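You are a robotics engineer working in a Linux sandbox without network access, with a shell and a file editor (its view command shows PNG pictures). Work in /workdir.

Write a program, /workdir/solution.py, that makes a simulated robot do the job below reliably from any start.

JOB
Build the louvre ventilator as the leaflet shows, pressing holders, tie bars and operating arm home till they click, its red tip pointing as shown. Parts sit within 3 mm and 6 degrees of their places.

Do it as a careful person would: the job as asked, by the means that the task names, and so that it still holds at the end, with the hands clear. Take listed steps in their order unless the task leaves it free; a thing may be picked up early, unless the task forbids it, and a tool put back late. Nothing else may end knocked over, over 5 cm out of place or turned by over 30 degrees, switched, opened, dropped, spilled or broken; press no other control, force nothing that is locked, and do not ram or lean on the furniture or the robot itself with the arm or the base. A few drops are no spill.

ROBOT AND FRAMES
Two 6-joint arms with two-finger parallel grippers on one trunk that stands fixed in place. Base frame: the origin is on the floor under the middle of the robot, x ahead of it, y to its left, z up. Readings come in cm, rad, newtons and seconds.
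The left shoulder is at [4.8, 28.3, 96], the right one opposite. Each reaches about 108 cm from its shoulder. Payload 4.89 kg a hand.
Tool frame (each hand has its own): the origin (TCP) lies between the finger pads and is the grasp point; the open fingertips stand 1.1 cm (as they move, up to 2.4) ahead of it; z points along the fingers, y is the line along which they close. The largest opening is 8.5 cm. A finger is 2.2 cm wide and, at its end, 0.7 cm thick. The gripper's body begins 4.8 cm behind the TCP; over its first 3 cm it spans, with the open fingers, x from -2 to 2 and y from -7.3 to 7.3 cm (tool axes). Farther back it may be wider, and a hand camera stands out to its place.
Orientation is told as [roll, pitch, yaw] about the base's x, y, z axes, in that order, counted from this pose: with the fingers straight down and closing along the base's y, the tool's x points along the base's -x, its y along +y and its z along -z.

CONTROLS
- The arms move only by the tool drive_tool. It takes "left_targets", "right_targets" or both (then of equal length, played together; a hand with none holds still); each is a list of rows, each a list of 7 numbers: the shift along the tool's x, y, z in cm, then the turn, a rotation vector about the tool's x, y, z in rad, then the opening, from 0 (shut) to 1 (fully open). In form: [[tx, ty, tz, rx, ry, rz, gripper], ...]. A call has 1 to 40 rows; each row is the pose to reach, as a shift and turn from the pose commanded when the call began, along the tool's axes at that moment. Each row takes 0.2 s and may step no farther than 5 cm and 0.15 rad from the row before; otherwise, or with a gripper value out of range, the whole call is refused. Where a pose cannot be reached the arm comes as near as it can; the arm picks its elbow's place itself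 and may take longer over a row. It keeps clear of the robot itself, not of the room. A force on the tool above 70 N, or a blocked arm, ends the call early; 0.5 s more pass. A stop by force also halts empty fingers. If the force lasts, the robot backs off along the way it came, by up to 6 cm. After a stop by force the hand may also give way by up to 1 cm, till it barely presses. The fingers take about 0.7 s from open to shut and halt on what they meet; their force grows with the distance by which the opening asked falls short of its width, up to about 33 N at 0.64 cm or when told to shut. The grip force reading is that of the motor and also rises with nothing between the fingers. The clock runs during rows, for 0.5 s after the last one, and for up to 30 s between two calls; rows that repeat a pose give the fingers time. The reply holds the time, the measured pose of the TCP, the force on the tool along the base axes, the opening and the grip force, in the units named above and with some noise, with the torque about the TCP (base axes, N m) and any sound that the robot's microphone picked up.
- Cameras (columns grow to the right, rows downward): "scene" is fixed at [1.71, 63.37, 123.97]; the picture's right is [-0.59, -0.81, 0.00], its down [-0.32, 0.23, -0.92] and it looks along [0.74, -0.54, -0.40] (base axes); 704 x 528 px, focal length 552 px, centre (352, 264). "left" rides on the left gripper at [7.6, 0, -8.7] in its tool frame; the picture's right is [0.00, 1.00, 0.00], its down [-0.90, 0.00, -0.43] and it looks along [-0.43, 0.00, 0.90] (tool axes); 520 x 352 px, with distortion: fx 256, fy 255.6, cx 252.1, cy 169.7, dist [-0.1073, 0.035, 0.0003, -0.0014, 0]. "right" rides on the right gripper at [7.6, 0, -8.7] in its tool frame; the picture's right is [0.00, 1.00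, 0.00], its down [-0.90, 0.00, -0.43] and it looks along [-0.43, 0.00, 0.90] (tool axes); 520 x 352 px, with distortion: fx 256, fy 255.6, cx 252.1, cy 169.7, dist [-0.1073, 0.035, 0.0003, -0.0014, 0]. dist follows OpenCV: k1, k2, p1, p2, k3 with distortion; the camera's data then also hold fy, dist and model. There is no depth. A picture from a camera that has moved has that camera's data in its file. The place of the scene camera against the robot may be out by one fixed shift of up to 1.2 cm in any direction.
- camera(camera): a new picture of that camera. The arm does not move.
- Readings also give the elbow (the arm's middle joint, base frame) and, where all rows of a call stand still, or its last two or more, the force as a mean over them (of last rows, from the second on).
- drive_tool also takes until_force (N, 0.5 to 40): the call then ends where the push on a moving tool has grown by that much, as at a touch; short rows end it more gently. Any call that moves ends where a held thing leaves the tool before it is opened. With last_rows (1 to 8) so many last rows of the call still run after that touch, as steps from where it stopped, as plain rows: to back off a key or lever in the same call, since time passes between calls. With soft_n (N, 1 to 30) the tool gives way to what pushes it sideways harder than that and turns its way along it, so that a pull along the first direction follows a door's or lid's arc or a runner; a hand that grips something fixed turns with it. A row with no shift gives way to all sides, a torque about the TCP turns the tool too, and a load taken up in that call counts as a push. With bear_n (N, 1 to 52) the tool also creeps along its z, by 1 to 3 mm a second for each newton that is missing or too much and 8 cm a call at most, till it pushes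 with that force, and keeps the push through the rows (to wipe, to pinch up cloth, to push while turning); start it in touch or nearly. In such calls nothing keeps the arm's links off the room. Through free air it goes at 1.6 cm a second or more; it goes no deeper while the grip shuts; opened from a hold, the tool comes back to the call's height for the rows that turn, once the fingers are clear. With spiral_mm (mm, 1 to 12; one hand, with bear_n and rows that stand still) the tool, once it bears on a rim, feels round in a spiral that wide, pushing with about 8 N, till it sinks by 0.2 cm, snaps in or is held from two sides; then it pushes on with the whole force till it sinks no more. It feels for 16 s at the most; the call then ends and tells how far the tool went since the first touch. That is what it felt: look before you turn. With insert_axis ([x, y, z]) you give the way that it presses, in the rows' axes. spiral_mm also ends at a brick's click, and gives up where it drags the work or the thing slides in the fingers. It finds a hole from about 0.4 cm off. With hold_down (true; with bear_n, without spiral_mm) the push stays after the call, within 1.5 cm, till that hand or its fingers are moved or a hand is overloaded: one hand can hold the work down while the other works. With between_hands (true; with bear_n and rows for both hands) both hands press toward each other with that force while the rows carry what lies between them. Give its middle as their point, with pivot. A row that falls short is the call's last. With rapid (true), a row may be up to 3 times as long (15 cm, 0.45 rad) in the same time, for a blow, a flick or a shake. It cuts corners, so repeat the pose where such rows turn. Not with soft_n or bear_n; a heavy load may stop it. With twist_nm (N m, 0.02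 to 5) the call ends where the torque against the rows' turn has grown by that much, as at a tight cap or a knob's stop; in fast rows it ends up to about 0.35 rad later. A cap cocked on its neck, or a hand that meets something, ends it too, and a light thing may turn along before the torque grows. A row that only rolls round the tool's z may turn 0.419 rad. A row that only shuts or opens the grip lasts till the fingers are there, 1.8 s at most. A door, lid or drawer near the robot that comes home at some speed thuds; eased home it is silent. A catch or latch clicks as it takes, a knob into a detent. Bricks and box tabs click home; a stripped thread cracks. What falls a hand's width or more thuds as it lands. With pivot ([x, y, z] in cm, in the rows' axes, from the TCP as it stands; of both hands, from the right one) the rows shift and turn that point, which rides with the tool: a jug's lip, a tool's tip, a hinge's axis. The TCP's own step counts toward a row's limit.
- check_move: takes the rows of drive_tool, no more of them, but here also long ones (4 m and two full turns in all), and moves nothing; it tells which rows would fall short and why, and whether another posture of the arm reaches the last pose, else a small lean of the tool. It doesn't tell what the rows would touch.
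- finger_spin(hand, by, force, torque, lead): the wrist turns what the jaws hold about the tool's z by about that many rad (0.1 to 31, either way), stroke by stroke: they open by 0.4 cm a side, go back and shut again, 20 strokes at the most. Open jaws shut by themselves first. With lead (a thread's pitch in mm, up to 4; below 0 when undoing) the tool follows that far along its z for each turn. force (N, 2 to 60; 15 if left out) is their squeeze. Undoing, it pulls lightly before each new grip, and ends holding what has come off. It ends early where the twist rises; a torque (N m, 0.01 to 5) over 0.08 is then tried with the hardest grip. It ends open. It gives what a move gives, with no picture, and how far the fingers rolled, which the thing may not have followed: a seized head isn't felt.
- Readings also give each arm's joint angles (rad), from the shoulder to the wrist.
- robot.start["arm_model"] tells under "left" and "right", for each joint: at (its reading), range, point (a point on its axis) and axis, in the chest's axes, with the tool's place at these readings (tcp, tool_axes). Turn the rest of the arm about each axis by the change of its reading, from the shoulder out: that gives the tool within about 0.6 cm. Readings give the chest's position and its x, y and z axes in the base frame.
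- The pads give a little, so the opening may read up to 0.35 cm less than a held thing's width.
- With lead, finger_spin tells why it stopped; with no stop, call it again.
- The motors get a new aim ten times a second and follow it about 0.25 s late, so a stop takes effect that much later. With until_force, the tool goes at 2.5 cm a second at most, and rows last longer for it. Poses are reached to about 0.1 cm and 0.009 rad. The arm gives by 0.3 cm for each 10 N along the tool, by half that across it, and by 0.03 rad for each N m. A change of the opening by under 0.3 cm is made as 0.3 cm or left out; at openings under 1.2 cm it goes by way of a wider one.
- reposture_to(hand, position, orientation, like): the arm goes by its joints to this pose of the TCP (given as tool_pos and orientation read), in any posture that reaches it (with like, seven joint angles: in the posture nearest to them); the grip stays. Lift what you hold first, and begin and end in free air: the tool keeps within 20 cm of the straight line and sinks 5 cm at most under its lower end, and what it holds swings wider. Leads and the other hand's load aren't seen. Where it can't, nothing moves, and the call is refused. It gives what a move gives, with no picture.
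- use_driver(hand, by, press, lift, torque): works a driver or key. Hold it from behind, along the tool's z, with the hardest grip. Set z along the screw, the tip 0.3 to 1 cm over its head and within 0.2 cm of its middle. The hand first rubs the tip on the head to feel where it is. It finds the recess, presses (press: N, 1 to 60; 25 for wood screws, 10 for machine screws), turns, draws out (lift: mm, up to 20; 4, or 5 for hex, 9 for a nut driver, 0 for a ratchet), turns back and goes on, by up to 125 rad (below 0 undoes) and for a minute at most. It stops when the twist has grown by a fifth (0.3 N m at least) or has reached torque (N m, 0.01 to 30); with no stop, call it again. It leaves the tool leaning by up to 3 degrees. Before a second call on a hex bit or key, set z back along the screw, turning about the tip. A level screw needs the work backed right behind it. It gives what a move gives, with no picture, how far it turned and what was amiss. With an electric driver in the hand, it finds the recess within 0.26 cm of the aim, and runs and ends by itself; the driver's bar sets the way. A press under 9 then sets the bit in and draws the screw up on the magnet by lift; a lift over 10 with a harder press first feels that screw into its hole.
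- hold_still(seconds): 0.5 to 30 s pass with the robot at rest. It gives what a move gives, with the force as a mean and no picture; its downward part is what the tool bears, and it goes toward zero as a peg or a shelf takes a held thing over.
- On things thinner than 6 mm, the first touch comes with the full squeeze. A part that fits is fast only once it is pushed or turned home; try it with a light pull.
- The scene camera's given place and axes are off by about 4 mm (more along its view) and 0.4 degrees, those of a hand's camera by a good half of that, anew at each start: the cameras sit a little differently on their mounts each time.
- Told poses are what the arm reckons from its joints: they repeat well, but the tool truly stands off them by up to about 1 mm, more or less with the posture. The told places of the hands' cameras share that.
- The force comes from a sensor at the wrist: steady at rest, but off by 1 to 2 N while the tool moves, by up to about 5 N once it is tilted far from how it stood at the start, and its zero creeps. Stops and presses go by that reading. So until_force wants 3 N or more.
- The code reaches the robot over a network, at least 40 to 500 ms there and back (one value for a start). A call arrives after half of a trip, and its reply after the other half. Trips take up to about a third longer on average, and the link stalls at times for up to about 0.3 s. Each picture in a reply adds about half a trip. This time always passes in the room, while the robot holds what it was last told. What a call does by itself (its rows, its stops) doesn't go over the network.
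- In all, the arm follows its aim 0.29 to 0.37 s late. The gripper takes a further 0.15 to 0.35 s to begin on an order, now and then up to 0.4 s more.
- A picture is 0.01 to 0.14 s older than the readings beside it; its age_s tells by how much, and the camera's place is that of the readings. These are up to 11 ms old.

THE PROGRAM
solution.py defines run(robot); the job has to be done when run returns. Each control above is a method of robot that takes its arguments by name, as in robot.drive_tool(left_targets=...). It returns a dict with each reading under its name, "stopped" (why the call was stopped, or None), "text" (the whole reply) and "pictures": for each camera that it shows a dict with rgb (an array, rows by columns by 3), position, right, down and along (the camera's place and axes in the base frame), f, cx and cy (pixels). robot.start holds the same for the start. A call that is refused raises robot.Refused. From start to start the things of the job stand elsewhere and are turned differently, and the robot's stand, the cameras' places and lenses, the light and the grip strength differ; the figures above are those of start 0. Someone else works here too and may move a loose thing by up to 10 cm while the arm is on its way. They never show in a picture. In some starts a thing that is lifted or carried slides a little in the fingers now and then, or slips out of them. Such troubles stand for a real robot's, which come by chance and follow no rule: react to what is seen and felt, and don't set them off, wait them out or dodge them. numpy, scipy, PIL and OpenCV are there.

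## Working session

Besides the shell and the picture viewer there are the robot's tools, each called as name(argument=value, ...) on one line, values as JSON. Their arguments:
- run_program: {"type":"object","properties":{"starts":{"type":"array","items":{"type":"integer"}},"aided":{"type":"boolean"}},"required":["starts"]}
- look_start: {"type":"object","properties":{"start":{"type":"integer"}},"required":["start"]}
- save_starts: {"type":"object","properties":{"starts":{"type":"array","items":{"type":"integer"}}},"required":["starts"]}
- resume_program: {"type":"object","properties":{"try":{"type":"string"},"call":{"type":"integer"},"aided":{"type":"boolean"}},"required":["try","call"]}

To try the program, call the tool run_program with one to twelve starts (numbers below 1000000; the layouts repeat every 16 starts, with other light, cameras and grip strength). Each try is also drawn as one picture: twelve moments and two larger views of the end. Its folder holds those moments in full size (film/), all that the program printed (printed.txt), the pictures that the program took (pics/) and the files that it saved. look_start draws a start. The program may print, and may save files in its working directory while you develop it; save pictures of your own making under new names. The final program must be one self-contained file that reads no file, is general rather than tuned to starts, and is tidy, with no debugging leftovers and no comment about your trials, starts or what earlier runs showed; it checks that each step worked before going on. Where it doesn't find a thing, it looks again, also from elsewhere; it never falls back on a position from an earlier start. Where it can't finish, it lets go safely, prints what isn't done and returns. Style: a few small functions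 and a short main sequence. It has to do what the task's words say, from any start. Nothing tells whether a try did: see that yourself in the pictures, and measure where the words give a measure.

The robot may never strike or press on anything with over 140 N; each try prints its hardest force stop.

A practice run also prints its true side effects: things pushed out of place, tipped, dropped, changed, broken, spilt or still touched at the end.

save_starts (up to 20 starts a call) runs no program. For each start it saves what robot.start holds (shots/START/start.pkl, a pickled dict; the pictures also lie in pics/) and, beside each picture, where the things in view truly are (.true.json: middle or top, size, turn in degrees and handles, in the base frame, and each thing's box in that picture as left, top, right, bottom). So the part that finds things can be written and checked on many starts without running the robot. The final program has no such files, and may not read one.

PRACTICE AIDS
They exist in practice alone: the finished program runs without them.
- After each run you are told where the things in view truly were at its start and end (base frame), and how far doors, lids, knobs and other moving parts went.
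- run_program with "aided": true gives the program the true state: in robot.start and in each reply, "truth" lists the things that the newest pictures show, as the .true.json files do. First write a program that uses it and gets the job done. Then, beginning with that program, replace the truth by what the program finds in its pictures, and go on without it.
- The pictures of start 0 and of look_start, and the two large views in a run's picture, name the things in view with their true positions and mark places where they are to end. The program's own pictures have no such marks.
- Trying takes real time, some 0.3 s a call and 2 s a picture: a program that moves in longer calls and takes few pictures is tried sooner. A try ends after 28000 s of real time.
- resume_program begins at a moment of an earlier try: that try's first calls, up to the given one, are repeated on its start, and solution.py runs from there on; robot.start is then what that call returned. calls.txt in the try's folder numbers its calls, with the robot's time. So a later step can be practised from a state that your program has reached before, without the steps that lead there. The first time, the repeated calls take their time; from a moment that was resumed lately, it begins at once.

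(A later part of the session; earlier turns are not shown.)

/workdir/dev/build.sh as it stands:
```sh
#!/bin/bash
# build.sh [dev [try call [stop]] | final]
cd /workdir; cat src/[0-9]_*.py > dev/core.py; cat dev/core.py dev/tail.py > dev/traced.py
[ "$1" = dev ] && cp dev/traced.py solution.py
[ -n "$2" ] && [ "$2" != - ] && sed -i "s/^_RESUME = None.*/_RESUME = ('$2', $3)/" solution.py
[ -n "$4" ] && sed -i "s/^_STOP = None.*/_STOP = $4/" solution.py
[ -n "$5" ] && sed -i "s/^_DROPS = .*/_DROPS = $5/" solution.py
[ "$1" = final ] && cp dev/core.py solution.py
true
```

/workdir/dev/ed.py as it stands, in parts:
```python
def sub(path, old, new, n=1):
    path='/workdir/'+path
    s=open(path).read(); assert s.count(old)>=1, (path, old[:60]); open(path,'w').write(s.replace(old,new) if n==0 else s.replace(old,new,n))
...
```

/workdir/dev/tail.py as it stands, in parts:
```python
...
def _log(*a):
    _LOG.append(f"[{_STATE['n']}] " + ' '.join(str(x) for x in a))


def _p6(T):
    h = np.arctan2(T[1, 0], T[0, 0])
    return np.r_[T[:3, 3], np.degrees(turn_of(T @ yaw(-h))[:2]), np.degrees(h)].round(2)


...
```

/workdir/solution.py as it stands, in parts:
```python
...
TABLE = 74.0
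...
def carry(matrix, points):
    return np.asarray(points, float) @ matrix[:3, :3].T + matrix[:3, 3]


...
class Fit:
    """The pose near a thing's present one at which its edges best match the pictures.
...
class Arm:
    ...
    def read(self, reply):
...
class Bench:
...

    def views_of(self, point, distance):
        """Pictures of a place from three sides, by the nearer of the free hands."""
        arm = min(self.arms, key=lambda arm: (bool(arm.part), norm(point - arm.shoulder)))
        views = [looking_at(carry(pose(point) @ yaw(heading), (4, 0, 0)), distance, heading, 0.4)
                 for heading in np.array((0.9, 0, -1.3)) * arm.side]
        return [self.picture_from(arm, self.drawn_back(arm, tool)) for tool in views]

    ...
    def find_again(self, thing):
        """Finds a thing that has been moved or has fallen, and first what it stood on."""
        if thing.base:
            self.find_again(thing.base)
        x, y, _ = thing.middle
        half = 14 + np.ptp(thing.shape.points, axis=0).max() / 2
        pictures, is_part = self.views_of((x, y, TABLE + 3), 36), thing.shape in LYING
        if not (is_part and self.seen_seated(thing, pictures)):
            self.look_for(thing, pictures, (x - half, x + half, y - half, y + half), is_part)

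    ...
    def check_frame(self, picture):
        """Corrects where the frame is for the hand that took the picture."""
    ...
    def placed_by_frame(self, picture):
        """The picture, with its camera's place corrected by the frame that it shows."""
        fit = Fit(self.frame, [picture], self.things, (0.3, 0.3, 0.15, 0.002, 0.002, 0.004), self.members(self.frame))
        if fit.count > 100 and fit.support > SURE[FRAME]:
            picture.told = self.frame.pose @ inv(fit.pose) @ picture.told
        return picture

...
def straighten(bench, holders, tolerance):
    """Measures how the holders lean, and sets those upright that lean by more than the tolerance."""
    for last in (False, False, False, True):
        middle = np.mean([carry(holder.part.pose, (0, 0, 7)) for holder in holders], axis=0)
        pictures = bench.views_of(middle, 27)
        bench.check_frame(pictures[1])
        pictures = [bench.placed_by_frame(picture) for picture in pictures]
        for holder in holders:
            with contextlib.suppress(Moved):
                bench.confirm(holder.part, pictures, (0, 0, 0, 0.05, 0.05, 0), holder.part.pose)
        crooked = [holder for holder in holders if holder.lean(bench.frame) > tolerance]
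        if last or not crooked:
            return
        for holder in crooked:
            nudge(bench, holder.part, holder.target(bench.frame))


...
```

```bash
cd /workdir/dev && cat pics.py | head -40; python pics.py 039_start55 646,648,650 1.3 2>&1 | tail -3; cat ../src/2_vision.py
```

```text
"""pics.py TRY call[,call…] [scale] [x0,y0,x1,y1]: the program's pictures of those calls, side by side -> view/a.png"""
import pickle,glob,sys,os,cv2,numpy as np
from show import montage
f=glob.glob(f'/workdir/runs/{sys.argv[1]}')[-1]
s,rec=pickle.load(open(f+'/record.pkl','rb'))
files=[x for x in sorted(glob.glob(f+'/pics/*.png'),key=lambda x:int(os.path.basename(x).split('_')[0])) if not os.path.basename(x).startswith('000')]
calls=[k+1 for k,r in enumerate(rec) if r[0]=='camera']; files=dict(zip(calls,files[len(files)-len(calls):]))
sc=float((sys.argv+[1])[3]); ims=[]
for c in map(int,sys.argv[2].split(',')):
    im=cv2.imread(files[c])[::-1,::-1]
    if len(sys.argv)>4: x0,y0,x1,y1=map(int,sys.argv[4].split(',')); im=im[y0:y1,x0:x1]
    im=cv2.resize(np.clip(im*(190/np.percentile(im,95)),0,255).astype(np.uint8),None,fx=sc,fy=sc,interpolation=cv2.INTER_CUBIC); cv2.putText(im,str(c),(3,14),0,.5,(0,255,255)); ims.append(im)
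n=max(1,1400//ims[0].shape[1]); ims+=[0*ims[0]]*(-len(ims)%n if len(ims)>n else 0)
cv2.imwrite('/workdir/view/a.png',np.vstack([np.hstack(ims[i:i+n]) for i in range(0,len(ims),n)]))
# ---------------------------------------------------------------- vision

FINE = 0.25          # pixels between the samples across an edge
CELL = 0.35          # cm between the places that a search tries
SHARP = 0.73         # the frame's support in the pictures of a clear camera
WORK_AREA = (50.0, 122.0, -72.0, 66.0)

# Where each paint begins and is full, in log brightness, red-green and green-blue against the table.
PAINTS = {'dark': (0, -0.45, -0.85), 'grey': (2, -0.03, -0.12), 'green': (1, -0.08, -0.16),
          'brown': (1, 0.02, 0.08), 'red': (1, 0.35, 0.7)}


class Picture:
    """One picture of a hand camera, with the grippers as they stood when it was taken."""

    def __init__(self, data, arm, grippers):
        self.arm, self.grippers = arm, grippers
        self.rgb = np.asarray(data['rgb'], np.float32)
        self.focal = np.array([data['f'], data.get('fy', data['f'])])
        self.centre = np.array([data['cx'], data['cy']])
        self.lens = np.array(data.get('dist', np.zeros(5)), float)
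        axes = np.array([data['right'], data['down'], data['along']], float).T
        self.told = pose(data['position'], Rotation.from_matrix(axes).as_rotvec())
        self.channels = self.rgb @ np.float32([[0.33, 0.8, 0], [0.34, -0.8, 0.8], [0.33, 0, -0.8]])
        grain = np.median(norm(np.diff(self.channels, axis=1), axis=2))
        self.faint = max(2.5, 0.9 * grain)

    @property
    def pose(self):
        return self.told @ self.arm.mount

    def project(self, points, mount=None):
        camera = self.pose if mount is None else self.told @ mount
        seen = carry(inv(camera), points)
        x, y = (np.clip(seen[..., k] / np.maximum(seen[..., 2], 0.5), -1.6, 1.6) for k in (0, 1))
        k1, k2, p1, p2, k3 = self.lens
        square = x * x + y * y
        radial = 1 + square * (k1 + square * (k2 + square * k3))
        return self.centre + self.focal * np.stack([
            x * radial + 2 * p1 * x * y + p2 * (square + 2 * x * x),
            y * radial + 2 * p2 * x * y + p1 * (square + 2 * y * y)], -1)

    def shows(self, points, things=()):
        """Which of the points lie in the picture, hidden neither by a gripper nor by the things."""
        pixels, eye = self.project(points), self.pose[:3, 3]
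        shown = ((pixels > 4) & (pixels < np.array(self.rgb.shape[1::-1]) - 5)).all(1)
        shown &= (points - eye) @ self.pose[:3, 2] > 3
        for thing in (*self.grippers, *things):
            shown[shown] = ~thing.hides(points[shown], eye, 0.1 if thing in self.grippers else -0.01)
        return shown

    def edge_strength(self, pixels, normals, reach):
        """Offsets along each normal, and how clearly an edge peaks at each of them (0 to 1)."""
        offsets = FINE * np.arange(-round(reach / FINE) - 3, round(reach / FINE) + 4)
        lines = pixels[:, None] + offsets[:, None] * normals[:, None]
        along = normals[:, None, ::-1] * (1, -1)
        values = sum(sample(self.channels, lines + k * along, cv2.INTER_CUBIC) for k in (-1, 0, 1)) / 3
        slope = norm(values[:, 4:] - values[:, :-4], axis=2)
        before, here, after = slope[:, :-2], slope[:, 1:-1], slope[:, 2:]
        peak = (here >= before) & (here > after)
        vertex = 0.5 * (before - after) / np.minimum(before - 2 * here + after, -1e-6)
        return offsets[3:-3] + FINE * vertex * peak, peak * here ** 2 / (here ** 2 + (2 * self.faint) ** 2)

    def tints(self):
        """Log brightness, red-green and green-blue of each pixel, less those of the table."""
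        red, green, blue = np.log(cv2.GaussianBlur(self.rgb, (0, 0), 0.7) + 6).transpose(2, 0, 1)
        tints = np.dstack([(red + green + blue) / 3, red - green, green - blue])
        table = grid((62, 105, -55, 55), 1.5, TABLE).reshape(-1, 3)
        table = table[self.shows(table)]
        on_table = sample(tints, self.project(table)[None])[0] if len(table) > 50 else tints.reshape(-1, 3)
        return tints - np.median(on_table[on_table[:, 0] >= np.median(on_table[:, 0])], axis=0)

    def paint(self, name):
        channel, none, full = PAINTS[name]
        amount = np.clip((self.tints[..., channel] - none) / (full - none), 0, 1)
        return amount if name in ('dark', 'red') else amount * (1 - self.paint('dark'))


def sample(image, pixels, method=cv2.INTER_LINEAR):
    return cv2.remap(image, pixels.astype(np.float32), None, method, borderMode=cv2.BORDER_REPLICATE)


def grid(area, step, height):
    x, y = np.meshgrid(np.arange(area[0], area[1], step), np.arange(area[2], area[3], step), indexing='ij')
    return np.dstack([x, y, np.full_like(x, height, float)])


class Fit:
    """The pose near a thing's present one at which its edges best match the pictures.

    spread tells how far it may be off along and about its own axes, or those of the pose axes
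    (0: not at all); members are the things that move with it, scene those that may hide it,
    and rivals those whose edges could be taken for its own.
    count tells how many points on its edges are in view, support (0 to about 1) how well they match
    for cameras of that clarity, and weakest the same for the edges that tell about the least sure value.
    """

    def __init__(self, thing, pictures, scene, spread, members=(), axes=None, rivals=()):
        self.start = thing.pose if axes is None else axes
        self.pose = thing.pose
        self.free = np.flatnonzero(spread)
        self.spread = np.array(spread, float)[self.free]
        self.values = np.zeros(len(self.free))
        self.views = [view for view in (self.view(picture, [thing, *members], scene, rivals) for picture in pictures)
                      if len(view[1]) >= 6]
        self.count = sum(len(points) for _, points, _ in self.views)
        self.support = self.weakest = 0.0
        if self.count:
            self.pivot = np.vstack([points for _, points, _ in self.views]).mean(0) * (axes is None)
            outcomes = []
            for self.values in self.sweep():
                for reach in (2.5, 1.5, 1.0):
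                    self.refine(reach)
                outcomes.append((self.support - 0.01 * norm(self.values / self.spread), self.values))
            self.values = max(outcomes, key=lambda outcome: outcome[0])[1]
            self.refine(1.0)
            self.pose = self.pose_at(self.values) @ inv(self.start) @ self.pose
            clarity = sum(len(points) * picture.arm.clarity for picture, points, _ in self.views) / self.count
            self.support, self.weakest = self.support / clarity, self.weakest / clarity

    def view(self, picture, things, scene, rivals):
        """The edge points that the picture shows and their directions, in the axes of the fit."""
        points = np.vstack([thing.outline for thing in things])
        tangents = np.vstack([thing.shape.tangents @ thing.pose[:3, :3].T for thing in things])
        end_on = np.abs((unit(points - picture.pose[:3, 3]) * tangents).sum(1)) > 0.96
        shown = picture.shows(points, {*things, *scene}) & ~end_on
        for rival in rivals:
            shown &= ~rival.hides(points, picture.pose[:3, 3], 0.5)
        return picture, carry(inv(self.start), points[shown]), tangents[shown] @ self.start[:3, :3]

    def pose_at(self, values):
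        full = np.zeros(6)
        full[self.free] = values
        return self.start @ pose(self.pivot + full[:3], full[3:]) @ pose(-self.pivot)

    def across_edges(self):
        """For each picture: the points' pixels, their normals, and their travel per free value."""
        here = self.pose_at(self.values)
        for picture, points, tangents in self.views:
            pixels = picture.project(carry(here, points))
            along = unit(picture.project(carry(here, points + 0.02 * tangents)) - pixels)
            normals = along[:, ::-1] * (1, -1)
            travel = [((picture.project(carry(self.pose_at(self.values + step), points)) - pixels) * normals).sum(1)
                      for step in 1e-4 * np.eye(len(self.free))]
            yield picture, pixels, normals, np.array(travel).T / 1e-4

    def sweep(self):
        """Values worth refining: the present ones, and the best on a grid of the three that tell most."""
        views = list(self.across_edges())
        travel = np.vstack([view[3] for view in views])
        spans = np.percentile(np.abs(travel), 85, axis=0) * self.spread
        swept = np.argsort(-spans)[:3]
        steps = np.clip(np.ceil(spans[swept] / 0.9), 1, 14).astype(int)
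        tries = np.array(list(itertools.product(*(np.linspace(-1, 1, 2 * n + 1) for n in steps))))
        reach = min(45, np.ceil(spans[swept].sum()) + 2)
        strength = np.vstack([picture.edge_strength(pixels, normals, reach)[1]
                              for picture, pixels, normals, _ in views])
        some = np.random.default_rng(0).permutation(len(travel))[:600]
        width = max(1.3, 1.4 * (spans[swept] / steps).max()) / FINE
        hill = (np.arange(-int(width), int(width) + 1) / width) ** 2
        strength = ndimage.grey_dilation(strength[some], structure=-hill[None]).astype(np.float32)
        strength[:, [0, -1]] = strength.mean()
        moves = (tries * self.spread[swept] / FINE).astype(np.float32) @ travel[some][:, swept].T.astype(np.float32)
        columns = np.clip(moves + strength.shape[1] / 2, 0, strength.shape[1] - 1).astype(np.int16)
        scores = strength[np.arange(len(some)), columns].mean(1).reshape(2 * steps + 1)
        peaks = np.flatnonzero(scores == ndimage.maximum_filter(scores, 3))
        peaks = peaks[np.argsort(-scores.flat[peaks])[:4]]
        starts = np.zeros((len(peaks) + 1, len(self.free)))
        starts[1:, swept] = tries[peaks] * self.spread[swept]
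        return starts

    def refine(self, reach):
        """Pairs each point with the clearest edge within reach and solves for the free values."""
        self.matches, rows = [], []
        for (picture, pixels, normals, travel), view in zip(self.across_edges(), self.views):
            offsets, strength = picture.edge_strength(pixels, normals, 1.5 * reach)
            best = np.arange(len(pixels)), (strength * np.exp(-0.5 * (offsets / reach) ** 2)).argmax(1)
            self.matches.append((picture, view[1], pixels + offsets[best][:, None] * normals, normals, strength[best]))
            rows.append(np.c_[travel, offsets[best], strength[best]])
        travel, offsets, strength = np.split(np.vstack(rows), [-2, -1], axis=1)
        step, prior = np.zeros((len(self.free), 1)), np.diag(4 / self.spread ** 2)
        for _ in range(6):
            weighted = travel * strength / (1 + ((offsets - travel @ step) / (0.4 * reach)) ** 2)
            step = np.linalg.solve(weighted.T @ travel + prior, weighted.T @ offsets - prior @ self.values[:, None])
        self.values = self.values + step[:, 0]
        matched = strength * np.exp(-0.5 * ((offsets - travel @ step) / 0.6) ** 2)
        telling = np.abs(travel) + 0.02 * np.abs(travel).mean(0) + 1e-9
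        self.support = float(matched.mean())
        self.weakest = float(((matched * telling).sum(0) / telling.sum(0)).min())


def calibrate(arm, frame, pictures, scene):
    """Finds from views of the frame how the camera truly sits on the hand and how clear it is; places the frame."""
    fits = [Fit(frame, [picture], scene, (1.2, 1.2, 0.4, 0.012, 0.012, 0.03)) for picture in pictures]
    fits = [fit for fit in fits if fit.count > 150 and fit.support > 0.42]
    matches = [fit.matches[0] for fit in fits]

    def placed(values):
        return frame.pose @ pose((*values[:2], 0), (0, 0, values[2])), pose(values[3:6], values[6:])

    def misses(values):
        where, mount = placed(values)
        return np.concatenate([((picture.project(carry(where, points), mount) - pixels) * normals).sum(1) * strength
                               for picture, points, pixels, normals, strength in matches]
                              + [values[3:] / np.repeat((1.0, 0.02), 3)])

    if len(matches) < 3:
        return False
    where, arm.mount = placed(optimize.least_squares(misses, np.zeros(9), loss='cauchy', f_scale=0.4, x_scale='jac').x)
    arm.clarity = np.clip(arm.clarity * np.median([fit.support for fit in fits]) / SHARP, 0.7, 1.0)
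    frame.put(where, None)
    return True


def plan_view(pictures, area, height, layer):
    """A layer of the pictures as seen from straight above at that height, averaged over them."""
    places = grid(area, CELL, height)
    total, weight = 0, 0.3
    for picture in pictures:
        few = places[::4, ::4]
        shown = picture.shows(few.reshape(-1, 3)).reshape(few.shape[:2])
        shown = ndimage.binary_erosion(shown, border_value=1).repeat(4, 0).repeat(4, 1)
        shown = shown[:places.shape[0], :places.shape[1]] * (45 / norm(places - picture.pose[:3, 3], axis=2)) ** 2
        total, weight = total + shown * layer(picture, picture.project(places)), weight + shown
    return total / weight


def edge_layer(picture, pixels):
    """Edges as complex numbers: twice the angle of their normal, and their clearness as size."""
    above = sample(cv2.GaussianBlur(picture.channels, (0, 0), 0.6), pixels)
    slope = (np.gradient(above, axis=0) + 1j * np.gradient(above, axis=1))
    edges = (slope ** 2).sum(2) / ((np.abs(slope) ** 2).sum(2) + (2.5 * picture.faint) ** 2)
    return ndimage.gaussian_filter(edges, 0.6)


def paint_map(pictures, area, height, name):
    """Where a paint shows at that height; wide stretches of grey are paper, not parts."""
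    amount = plan_view(pictures, area, height, lambda picture, pixels: sample(picture.paint(name), pixels))
    return amount - ndimage.grey_opening(ndimage.gaussian_filter(amount, 1), 11).clip(0, amount) * (name == 'grey')


def probes(things):
    """Places about the origin, by height and kind, where the things show an edge or a paint from above."""
    edges, paints = collections.defaultdict(list), collections.defaultdict(list)
    for thing in things:
        shape, outline = thing.shape, thing.outline
        tangents = np.abs(shape.tangents @ thing.pose[:3, :3].T)
        upper = ~thing.hides(outline + (0, 0, 0.05), thing.middle + (0, 0, 1e4), 0.02)
        upper &= (tangents[:, 2] < 0.7) & (tangents[:, :2].min(1) < 0.1)
        for point, tangent in zip(outline[upper], tangents[upper]):
            edges[round(2 * point[2]) / 2, -1 if tangent[0] > 0.5 else 1].append(point[:2])
        up = np.abs(thing.pose[2, :3]).argmax()
        for paint, index in shape.paints:
            low, high = shape.low[index], shape.high[index]
            inset = np.minimum(0.5, 0.4 * (high - low))
            sides = list(np.linspace(low + inset, high - inset, 4).T)
            sides[up] = [high[up] if thing.pose[2, up] > 0 else low[up]]
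            for point in carry(thing.pose, list(itertools.product(*sides))):
                paints[round(2 * point[2]) / 2, paint].append(point[:2])
    most = max(len(points) for points in edges.values())
    return ({key: points[::1 + most // 50] for key, points in edges.items() if len(points) > 0.2 * most},
            {key: points[::1 + len(points) // 110 * 2] for key, points in paints.items()})


def summed(layer, places, heading):
    """For every cell, the sum of the layer over the places about it, turned by the heading."""
    cells = np.rint(np.array(places) @ yaw(heading)[:2, :2].T / CELL).astype(int)
    rim = np.abs(cells).max()
    padded, total = np.pad(layer.astype(np.float32), rim), np.zeros(layer.shape, np.float32)
    for row, column in cells + rim:
        total += padded[row:row + layer.shape[0], column:column + layer.shape[1]]
    return total


def search(thing, members, pictures, area, rest):
    """The likeliest poses in the area for the thing, if it lies in that rest pose over the table."""
    before = thing.pose, thing.base
    thing.put(shift(z=TABLE) @ rest, None)
    edges, paints = probes([thing, *members])
    radius = norm(np.vstack([part.outline for part in (thing, *members)])[:, :2], axis=1).max()
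    thing.put(*before)
    edge_maps = {height: plan_view(pictures, area, height, edge_layer) for height in {key[0] for key in edges}}
    paint_maps = {key: paint_map(pictures, area, *key) for key in paints}
    whole_turn = thing.shape in (LEVER, HOLDER) or np.abs(rest[2, :3]).max() < 0.9999
    best = chosen = 0
    for heading in np.arange(0, np.pi * (1 + whole_turn), min(0.12, 0.55 / radius)):
        edge = sum(summed(sign * (edge_maps[height] * np.exp(-2j * heading)).real, places, heading)
                   for (height, sign), places in edges.items()) / sum(map(len, edges.values()))
        score = 0.1 + np.maximum(edge, 0)
        for name in {key[1] for key in paints}:
            keys = [key for key in paints if key[1] == name]
            paint = sum(summed(paint_maps[key], paints[key], heading) for key in keys)
            score = score * paint / sum(len(paints[key]) for key in keys)
        best, chosen = np.maximum(best, score), np.where(score > best, heading, chosen)
    peaks = np.argwhere((best == ndimage.maximum_filter(best, 9)) & (best > 0.002))
    peaks = sorted(map(tuple, peaks), key=lambda cell: -best[cell])[:40]
    places = grid(area, CELL, TABLE)
    return [shift(*places[cell]) @ yaw(chosen[cell]) @ rest for cell in peaks]


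def perches(shape):
    """How a fallen part may rest, with the ways in which it may be turned there.

    Its ends lie on the table, the block, the slats, the pins, or higher. A holder may also stand,
    and a slat may lean on something, with its edge on the table, the rack or the frame.
    """
    length = np.ptp(shape.points, axis=0).max()
    slopes = [shift(z=low + rise / 2) @ pitch(np.arcsin(rise / length))
              for low in (0, 2.1, 10.2, 11.4) for rise in np.arange(0, min(16 - low, 0.6 * length), 1.2)]
    standing = [(shift(z=low), [np.eye(4)]) for low in (0, 2.1) if shape is HOLDER]
    leaning = [(shift(z=low), [lying(shape, roll(angle))])
               for low in (2.9, 0, 3.55) for angle in np.linspace(0, np.pi / 2, 9) if shape is SLAT]
    return leaning + [(slope, LYING[shape][:2]) for slope in slopes] + standing
```

View /workdir/view/a.png

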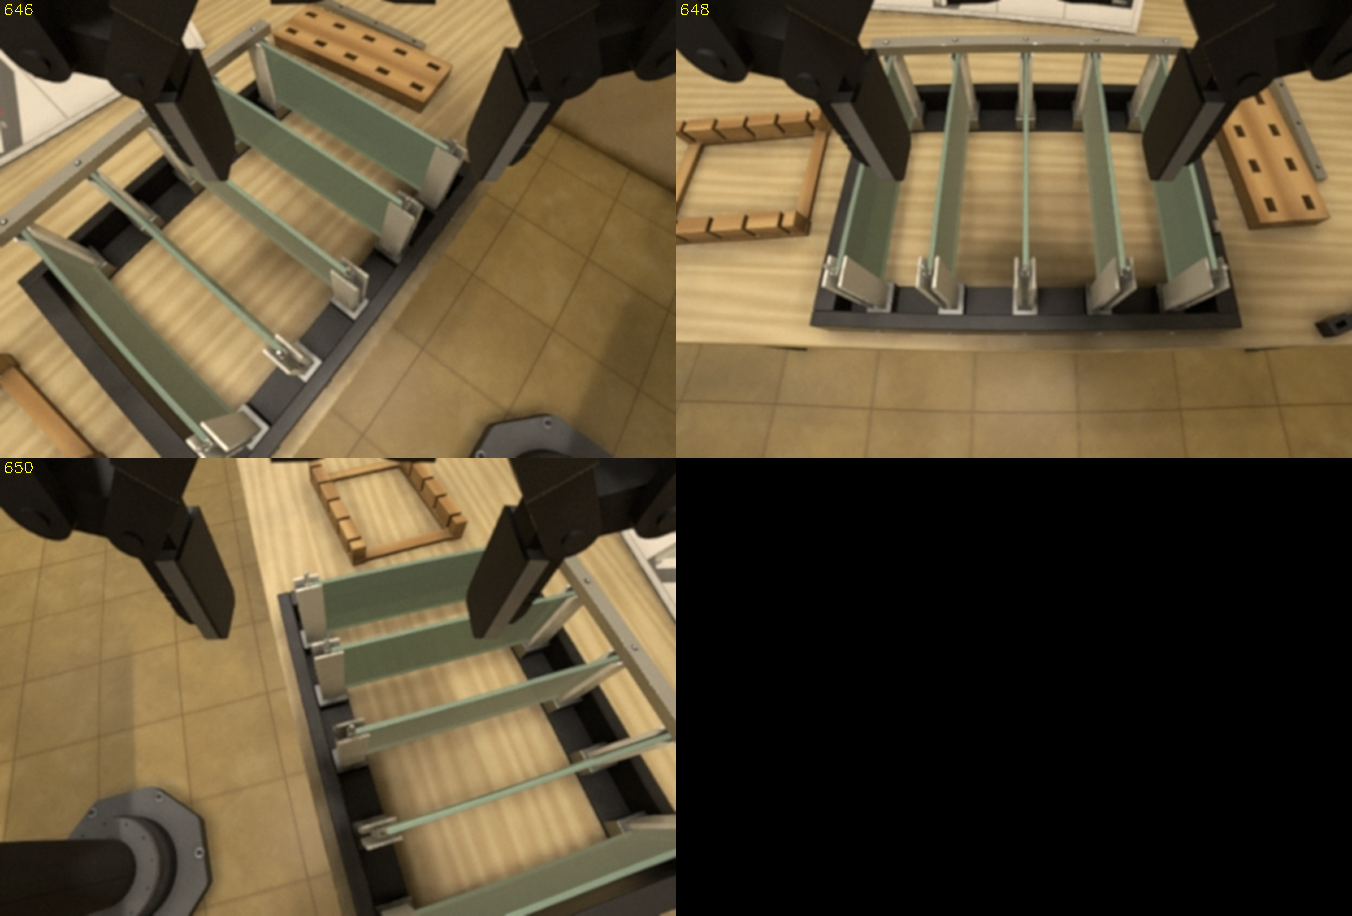

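```bash
cd /workdir/dev && cat tail.py | head -120; cat > lean_.py <<'EOF'
import glob,re,sys,numpy as np
rows=[]
for f in sorted(glob.glob(f'/workdir/runs/{sys.argv[1]}*/trace.txt')):
    L=[l for l in open(f)]
    grp={}
    for l in L:
        m=re.match(r'\[(\d+)\]\s+fit holder\s+p(\d)/3\s+n(\d+)\s+s([\d.]+)\s+w([\d.]+)\s+\[(.*?)\].*ERR\s+\[(.*?)\]',l)
        if m: grp.setdefault(int(m[1]),[]).append((int(m[3]),float(m[4]),float(m[5]),np.array(m[6].split(),float),np.array(m[7].split(),float)))
    for c,g in grp.items():
        if len(g)==5:
            e=np.array([x[4][:2] for x in g]); e=e-np.median(e,axis=0)
            near=g[0][3][0]<78
            for k,x in enumerate(g): rows.append((near,k,x[0],x[2],*e[k]))
r=np.array(rows,float)
for near in (0,1):
    for k in range(5):
        s=r[(r[:,0]==near)&(r[:,1]==k)]
        if len(s): print(near,k,len(s),'n %.0f w %.2f'%(s[:,2].mean(),s[:,3].mean()),'ex %.3f+-%.3f max %.2f  ey %.3f+-%.3f max %.2f'%(s[:,4].mean(),s[:,4].std(),abs(s[:,4]).max(),s[:,5].mean(),s[:,5].std(),abs(s[:,5]).max()))
EOF
python lean_.py 039; for d in ../runs/039*; do echo $(basename $d) nudges $(grep -c '\] nudge' $d/trace.txt) $(tail -1 $d/printed.txt); done
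```

```text
# ================================================================ DEV TAIL
import pickle as _pickle, time as _time, traceback as _tb
np.set_printoptions(precision=2, suppress=True, linewidth=200)
_LOG = []
_STATE = {'n': 0, 'truth': None, 't': 0}
_HOOKS = []


def _log(*a):
    _LOG.append(f"[{_STATE['n']}] " + ' '.join(str(x) for x in a))


def _p6(T):
    h = np.arctan2(T[1, 0], T[0, 0])
    return np.r_[T[:3, 3], np.degrees(turn_of(T @ yaw(-h))[:2]), np.degrees(h)].round(2)


class _Recorder:
    def __init__(s, robot):
        s.robot, s.start, s.Refused, s.rec = robot, robot.start, robot.Refused, []

    def __getattr__(s, name):
        def call(**kw):
            r = getattr(s.robot, name)(**kw)
            _STATE['n'] += 1
            _STATE['t'] = r.get('t', _STATE['t'])
            if r.get('truth'):
                _STATE['truth'] = r['truth']
            lite = dict(r)
            lite['pictures'] = {k: {a: b for a, b in v.items() if a != 'rgb'} for k, v in (r.get('pictures') or {}).items()}
            s.rec.append((name, kw, lite))
            if name != 'camera':
                for line in r['text'].splitlines():
                    if line.startswith('heard') or 'reach' in line or 'short' in line:
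                        _log('   TEXT', line[:200])
            return r
        return call


def _wrap(owner, name, after):
    plain = getattr(owner, name) if not isinstance(owner, dict) else owner[name]

    def wrapped(*a, **k):
        t0 = _time.process_time()
        try:
            r = plain(*a, **k)
        except Trouble as e:
            _log('!!', name, type(e).__name__, e)
            raise
        after(r, _time.process_time() - t0, *a, **k)
        return r
    if isinstance(owner, dict):
        owner[name] = wrapped
    else:
        setattr(owner, name, wrapped)


_fit_init = Fit.__init__


def _fit(self, thing, pictures, scene, spread, members=(), axes=None, rivals=()):
    before = thing.pose
    _fit_init(self, thing, pictures, scene, spread, members, axes, rivals)
    tr = ''
    if _STATE['truth'] and thing.shape in (HOLDER, SLAT, BAR):
        mid = carry(self.pose, (0, 0, {HOLDER: 5.5, SLAT: 3.8, BAR: 0.5}[thing.shape]))
        near = [x for x in _STATE['truth'] if norm(x['centre'] - mid) < 2.2 and x['name'].endswith(thing.shape.name)]
        tr = near and f"ERR {(mid - near[0]['centre']).round(2)} {near[0]['tilt']}" or ''
    if self.support > 0.5 or len(pictures) < 3 or thing.base: _log('   fit', thing.shape.name, f'p{len(self.views)}/{len(pictures)} n{self.count} s{self.support:.2f} w{self.weakest:.2f}',
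         _p6(self.pose), 'd', np.r_[self.pose[:3, 3] - before[:3, 3], np.degrees(turn_of(self.pose @ inv(before)))].round(2), tr)
    for hook in _HOOKS:
        hook(self, thing, pictures, scene, members)


Fit.__init__ = _fit


def _drove(r, dt, arm, poses, *a, **k):
    _log('  drive', arm.name[0], _p6(arm.pose @ inv(DOWN)), 'miss', (arm.pose[:3, 3] - poses[-1][:3, 3]).round(2), 'F', arm.load[:3].round(1), arm.load[3:].round(2),
         f'w {arm.width:.2f}', arm.stopped or '')


_wrap(Arm, 'drive', _drove)
_G = globals()
_wrap(_G, 'choose', lambda r, dt, *a, **k: r and _log('choose', r and (r.arm.name, _p6(r.part.pose), 'hold', _p6(r.grasp.hold @ inv(DOWN)), round(r.flip, 1), *((r.first_arm.name, _p6(r.part.pose @ r.first_grasp.hold @ inv(DOWN))) if r.first_arm is not r.arm else ())), f'{dt:.1f}s'))
for _n in ('take', 'line_up', 'feel_in', 'push_down', 'set_down', 'nudge', 'straighten', 'pass_over', 'lay_aside', 'put_away', 'bring_in', 'press_home', 'is_seated', 'measure_hold', 'calibrate'):
    if _n in _G:
        _wrap(_G, _n, lambda r, dt, *a, _n=_n, **k: _log(' ' + _n, r if isinstance(r, (bool, float, np.bool_)) else '', f'{dt:.1f}s'))
_wrap(_G, 'fill', lambda r, dt, bench, place, attempt: _log('FILLED', place.name, _p6(place.part.pose), f"t {_STATE['t']:.0f}"))
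_wrap(Bench, 'locate', lambda r, dt, bench, thing, *a, **k: _log(' locate', thing.shape.name, r, _p6(thing.pose), f'{dt:.1f}s'))
_wrap(Bench, 'post_watcher', lambda r, dt, *a, **k: _log(' watcher', r, f'{dt:.1f}s'))
_wrap(Bench, 'seen_seated', lambda r, dt, bench, thing, *a, **k: _log(' seen_seated', r, _p6(thing.pose), f'{dt:.1f}s'))
_SHAPES = {s.name: s for s in (FRAME, HOLDER, SLAT, BAR, LEVER, BLOCK, RACK)}


def _dump(bench, places):
    ix = lambda t: None if t is None else bench.things.index(t)
    return dict(things=[(t.shape.name, t.local, ix(t.base)) for t in bench.things], frame=ix(bench.frame),
                mounts=[a.mount for a in bench.arms], clar=[a.clarity for a in bench.arms], parts=[ix(p.part) for p in places], far=bench.far_limit)


def _restore(bench, places, d):
    bench.things = [Thing(_SHAPES[n], T) for n, T, _ in d['things']]
    for t, (_, _, b) in zip(bench.things, d['things']):
        t.base = None if b is None else bench.things[b]
    bench.frame, bench.far_limit = bench.things[d['frame']], d['far']
    for a, m in zip(bench.arms, d['mounts']):
        a.mount, a.opening, a.clarity = m, min(a.width, 8.5), d.get('clar', [1, 1])[a is bench.arms[1]]
    for p, k in zip(places, d['parts']):
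        p.part = None if k is None else bench.things[k]


_DUMPS = {}
_RESUME = None  # RESUME
_STOP = None  # STOP
_DROPS = []  # DROPS
_plain_fill, _plain_survey, _plain_install = fill, Bench.survey, install

0 0 16 n 221 w 0.63 ex -0.003+-0.035 max 0.08  ey 0.015+-0.009 max 0.03
0 1 16 n 216 w 0.63 ex -0.011+-0.033 max 0.09  ey -0.004+-0.021 max 0.08
0 2 16 n 244 w 0.63 ex -0.001+-0.034 max 0.07  ey 0.001+-0.003 max 0.01
0 3 16 n 222 w 0.62 ex 0.005+-0.035 max 0.09  ey -0.003+-0.021 max 0.07
0 4 16 n 231 w 0.62 ex 0.003+-0.048 max 0.09  ey -0.018+-0.012 max 0.05
1 0 37 n 253 w 0.68 ex -0.006+-0.039 max 0.11  ey 0.020+-0.016 max 0.09
1 1 37 n 252 w 0.68 ex -0.021+-0.026 max 0.09  ey 0.008+-0.007 max 0.02
1 2 37 n 150 w 0.62 ex 0.005+-0.045 max 0.13  ey -0.007+-0.021 max 0.08
1 3 37 n 251 w 0.67 ex -0.002+-0.033 max 0.12  ey -0.006+-0.023 max 0.10
1 4 37 n 258 w 0.63 ex 0.034+-0.037 max 0.12  ey -0.025+-0.038 max 0.14
039_start43 nudges 0 calls 748 t 1642 real 1644 cpu 61
039_start55 nudges 0 calls 891 t 1750 real 1747 cpu 72
039_start58 nudges 0 calls 754 t 1731 real 1685 cpu 58
039_start59 nudges 0 calls 759 t 1553 real 1565 cpu 63
039_start60 nudges 0 calls 695 t 1392 real 1415 cpu 57
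039_start61 nudges 0 calls 709 t 1428 real 1464 cpu 58
039_start62 nudges 0 calls 680 t 1364 real 1391 cpu 57
039_start63 nudges 0 calls 745 t 1630 real 1600 cpu 58
039_start64 nudges 0 calls 754 t 1421 real 1460 cpu 61
039_start65 nudges 0 calls 678 t 1433 real 1429 cpu 55
039_start66 nudges 0 calls 749 t 1521 real 1531 cpu 62
039_start67 nudges 0 calls 663 t 1252 real 1279 cpu 53
```

```bash
cd /workdir/dev && for d in ../runs/039*; do echo $(basename $d) nudges $(grep -cE '\] +nudge' $d/trace.txt) views $(grep -E 'fit holder p./3' $d/trace.txt | awk '{print $1}' | uniq | tr -d '\n') ; done; sed -n 120,200p tail.py
```

```text
039_start43 nudges 6 views [329][373][419][463][479][524][570][586][624][640][666][684]
039_start55 nudges 9 views [341][391][434][478][522][566][584][623][650][668][753][780][806][822]
039_start58 nudges 6 views [343][359][407][453][499][543][586][627][678]
039_start59 nudges 5 views [323][367][411][455][499][543][584][600][617][639][658][675][691]
039_start60 nudges 2 views [336][379][423][467][511][555][597][625]
039_start61 nudges 2 views [330][377][427][474][490][534][579][598][636]
039_start62 nudges 0 views [336][382][426][468][511][557][575][612]
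039_start63 nudges 4 views [353][406][449][465][509][553][595][650][677]
039_start64 nudges 4 views [337][380][424][467][514][561][600][629][645][661][684]
039_start65 nudges 1 views [338][381][426][469][513][552][592][609]
039_start66 nudges 4 views [331][351][394][410][454][500][516][560][602][641][657][676]
039_start67 nudges 1 views [338][381][424][469][512][556][595]


def install(bench, plan, place):
    arm, part = plan.arm, plan.part
    if not _DROPS or _DROPS[0][0] != part.shape.name:
        return _plain_install(bench, plan, place)
    if len(_DROPS[0]) > 4 and bench.places.index(place) < _DROPS[0][4]:
        return _plain_install(bench, plan, place)
    _, fraction, turn, aside, *_ = (*_DROPS.pop(0), 0)
    on_view = Thing(part.shape, JOINTS[part.shape].view @ place.target(bench.frame) @ yaw(plan.flip))
    way = bench.route(arm, arm.within_reach(lifted(tool_for(arm, on_view.pose), on_view)))
    if aside:
        arm.drive([tool_for(arm, part.pose @ shift(0, aside, 0))])
    else:
        bench.travel(arm, way[int(fraction * (len(way) - 1))])
    if turn:
        arm.drive([tool_for(arm, part.pose @ roll(np.radians(turn)))])
    _log('DROP', _p6(part.pose))
    arm.part = None
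    part.put(part.pose, None)
    arm.set_opening(5.0)
    if turn:
        arm.drive([shift(z=5) @ pose(arm.pose[:3, 3]) @ DOWN])
    raise Moved(part, 'was dropped on purpose')


def fill(bench, place, attempt):
    if not place.part and not attempt:
        _DUMPS[_STATE['n']] = _dump(bench, bench.places)
    if place.part or _STOP is not None and bench.places.index(place) >= _STOP:
        return
    _plain_fill(bench, place, attempt)


def _survey(bench):
    if _RESUME is None:
        return _plain_survey(bench)
    _STATE['n'] = _RESUME[1]
    _restore(bench, bench.places, _pickle.load(open(f'/workdir/runs/{_RESUME[0]}/states.pkl', 'rb'))[_RESUME[1]])
    while _DROPS and _DROPS[0][1] == 'flip':
        name = _DROPS.pop(0)[0]
        for t in bench.things:
            if t.shape.name == name and t.base is None:
                t.put(t.pose @ inv(LYING[t.shape][0]) @ LYING[t.shape][2], None)


Bench.survey = _survey
_plain_draw = draw_frame_nearer


def draw_frame_nearer(*a):
    if _RESUME is None:
        _plain_draw(*a)


_plain_look_for = Bench.look_for


def _look_for(bench, *a, **k):
    try:
        return _plain_look_for(bench, *a, **k)
    except Trouble:
        _STATE['lost'] = _STATE.get('lost', 0) + 1
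        if _STATE['lost'] >= 2:
            raise RuntimeError('lost twice')
        raise


Bench.look_for = _look_for
_run = run


def run(robot):
    rec = _Recorder(robot)
    t0 = _time.time()
    if _DROPS == ['mix']:
        rng = np.random.default_rng(int(abs(robot.start['left_tool_pos'][0] * 1000 + robot.start['right_tool_pos'][1] * 77)))
        _DROPS[:] = [('slat', round(rng.uniform(0.1, 0.9), 2), 0, round(rng.choice((0, 0, -0.45, 0.45, -0.25, 0.25)), 2), int(rng.integers(10, 15)))]
        print(_DROPS)
    try:
        _run(rec)
```

```bash
cd /workdir/dev && cp -r ../src src_v4 && cat ed.py && python - <<'EOF'
from ed import *
sub(B, '''    def views_of(self, point, distance):''', '''    def views_of(self, point, distance, tilt):''')
sub(B, '''(4, 0, 0)), distance, heading, 0.4)''', '''(4, 0, 0)), distance, heading, tilt)''')
sub(B, '''self.views_of((x, y, TABLE + 3), 36)''', '''self.views_of((x, y, TABLE + 3), 36, 0.4)''')
sub(W, '''bench.views_of(middle, 27)''', '''bench.views_of(middle, 27, 0.65)''')
EOF
cat > exp_tail.py <<'EOF'


_plain_straighten = straighten


def straighten(bench, holders, tolerance):
    if not all(p.part for p in bench.places[10:15]) and any(p.part for p in bench.places[10:15]):
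        return _plain_straighten(bench, holders, tolerance)
    middle = np.mean([carry(holder.part.pose, (0, 0, 7)) for holder in holders], axis=0)
    sets = {}
    for tilt in (0.4, 0.65, 0.85):
        pictures = bench.views_of(middle, 27, tilt)
        bench.check_frame(pictures[1])
        sets[tilt] = [bench.placed_by_frame(picture) for picture in pictures]
    sets['all'] = sum(sets.values(), [])
    for k, holder in enumerate(holders):
        for name, pictures in sets.items():
            fit = Fit(holder.part, pictures, bench.things, (0, 0, 0, 0.05, 0.05, 0), (), holder.part.pose)
            _log('EXP', holder.name.replace(' ', ''), len(holders), name, fit.count, round(fit.weakest, 2), *_p6(fit.pose)[3:5])
    return _plain_straighten(bench, holders, tolerance)
EOF
cd .. && dev/build.sh dev && cat dev/exp_tail.py >> solution.py && python -c "import ast;ast.parse(open('solution.py').read())" && tail -45 dev/tail.py
```

```text
def sub(path, old, new, n=1):
    path='/workdir/'+path
    s=open(path).read(); assert s.count(old)>=1, (path, old[:60]); open(path,'w').write(s.replace(old,new) if n==0 else s.replace(old,new,n))
def cut(path, a, b, new):
    path='/workdir/'+path
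    s=open(path).read(); i=s.index(a); j=s.index(b,i) if b else len(s); open(path,'w').write(s[:i]+new+s[j:])
S,V,A,B,W,T='src/1_shapes.py','src/2_vision.py','src/3_arms.py','src/4_bench.py','src/5_work.py','dev/tail.py'
_plain_draw = draw_frame_nearer


def draw_frame_nearer(*a):
    if _RESUME is None:
        _plain_draw(*a)


_plain_look_for = Bench.look_for


def _look_for(bench, *a, **k):
    try:
        return _plain_look_for(bench, *a, **k)
    except Trouble:
        _STATE['lost'] = _STATE.get('lost', 0) + 1
        if _STATE['lost'] >= 2:
            raise RuntimeError('lost twice')
        raise


Bench.look_for = _look_for
_run = run


def run(robot):
    rec = _Recorder(robot)
    t0 = _time.time()
    if _DROPS == ['mix']:
        rng = np.random.default_rng(int(abs(robot.start['left_tool_pos'][0] * 1000 + robot.start['right_tool_pos'][1] * 77)))
        _DROPS[:] = [('slat', round(rng.uniform(0.1, 0.9), 2), 0, round(rng.choice((0, 0, -0.45, 0.45, -0.25, 0.25)), 2), int(rng.integers(10, 15)))]
        print(_DROPS)
    try:
        _run(rec)
    except Exception:
        _log(_tb.format_exc())
        print(_tb.format_exc()[-700:])
    finally:
        print(f"calls {_STATE['n']} t {_STATE['t']:.0f} real {_time.time() - t0:.0f} cpu {_time.process_time():.0f}")
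        open('trace.txt', 'w').write('\n'.join(_LOG) + '\n')
        if type(robot).__name__ != 'Replay':
            start = dict(robot.start)
            start.pop('pictures', None)
            _pickle.dump((start, rec.rec), open('record.pkl', 'wb'))
            _pickle.dump(_DUMPS, open('states.pkl', 'wb'))
```

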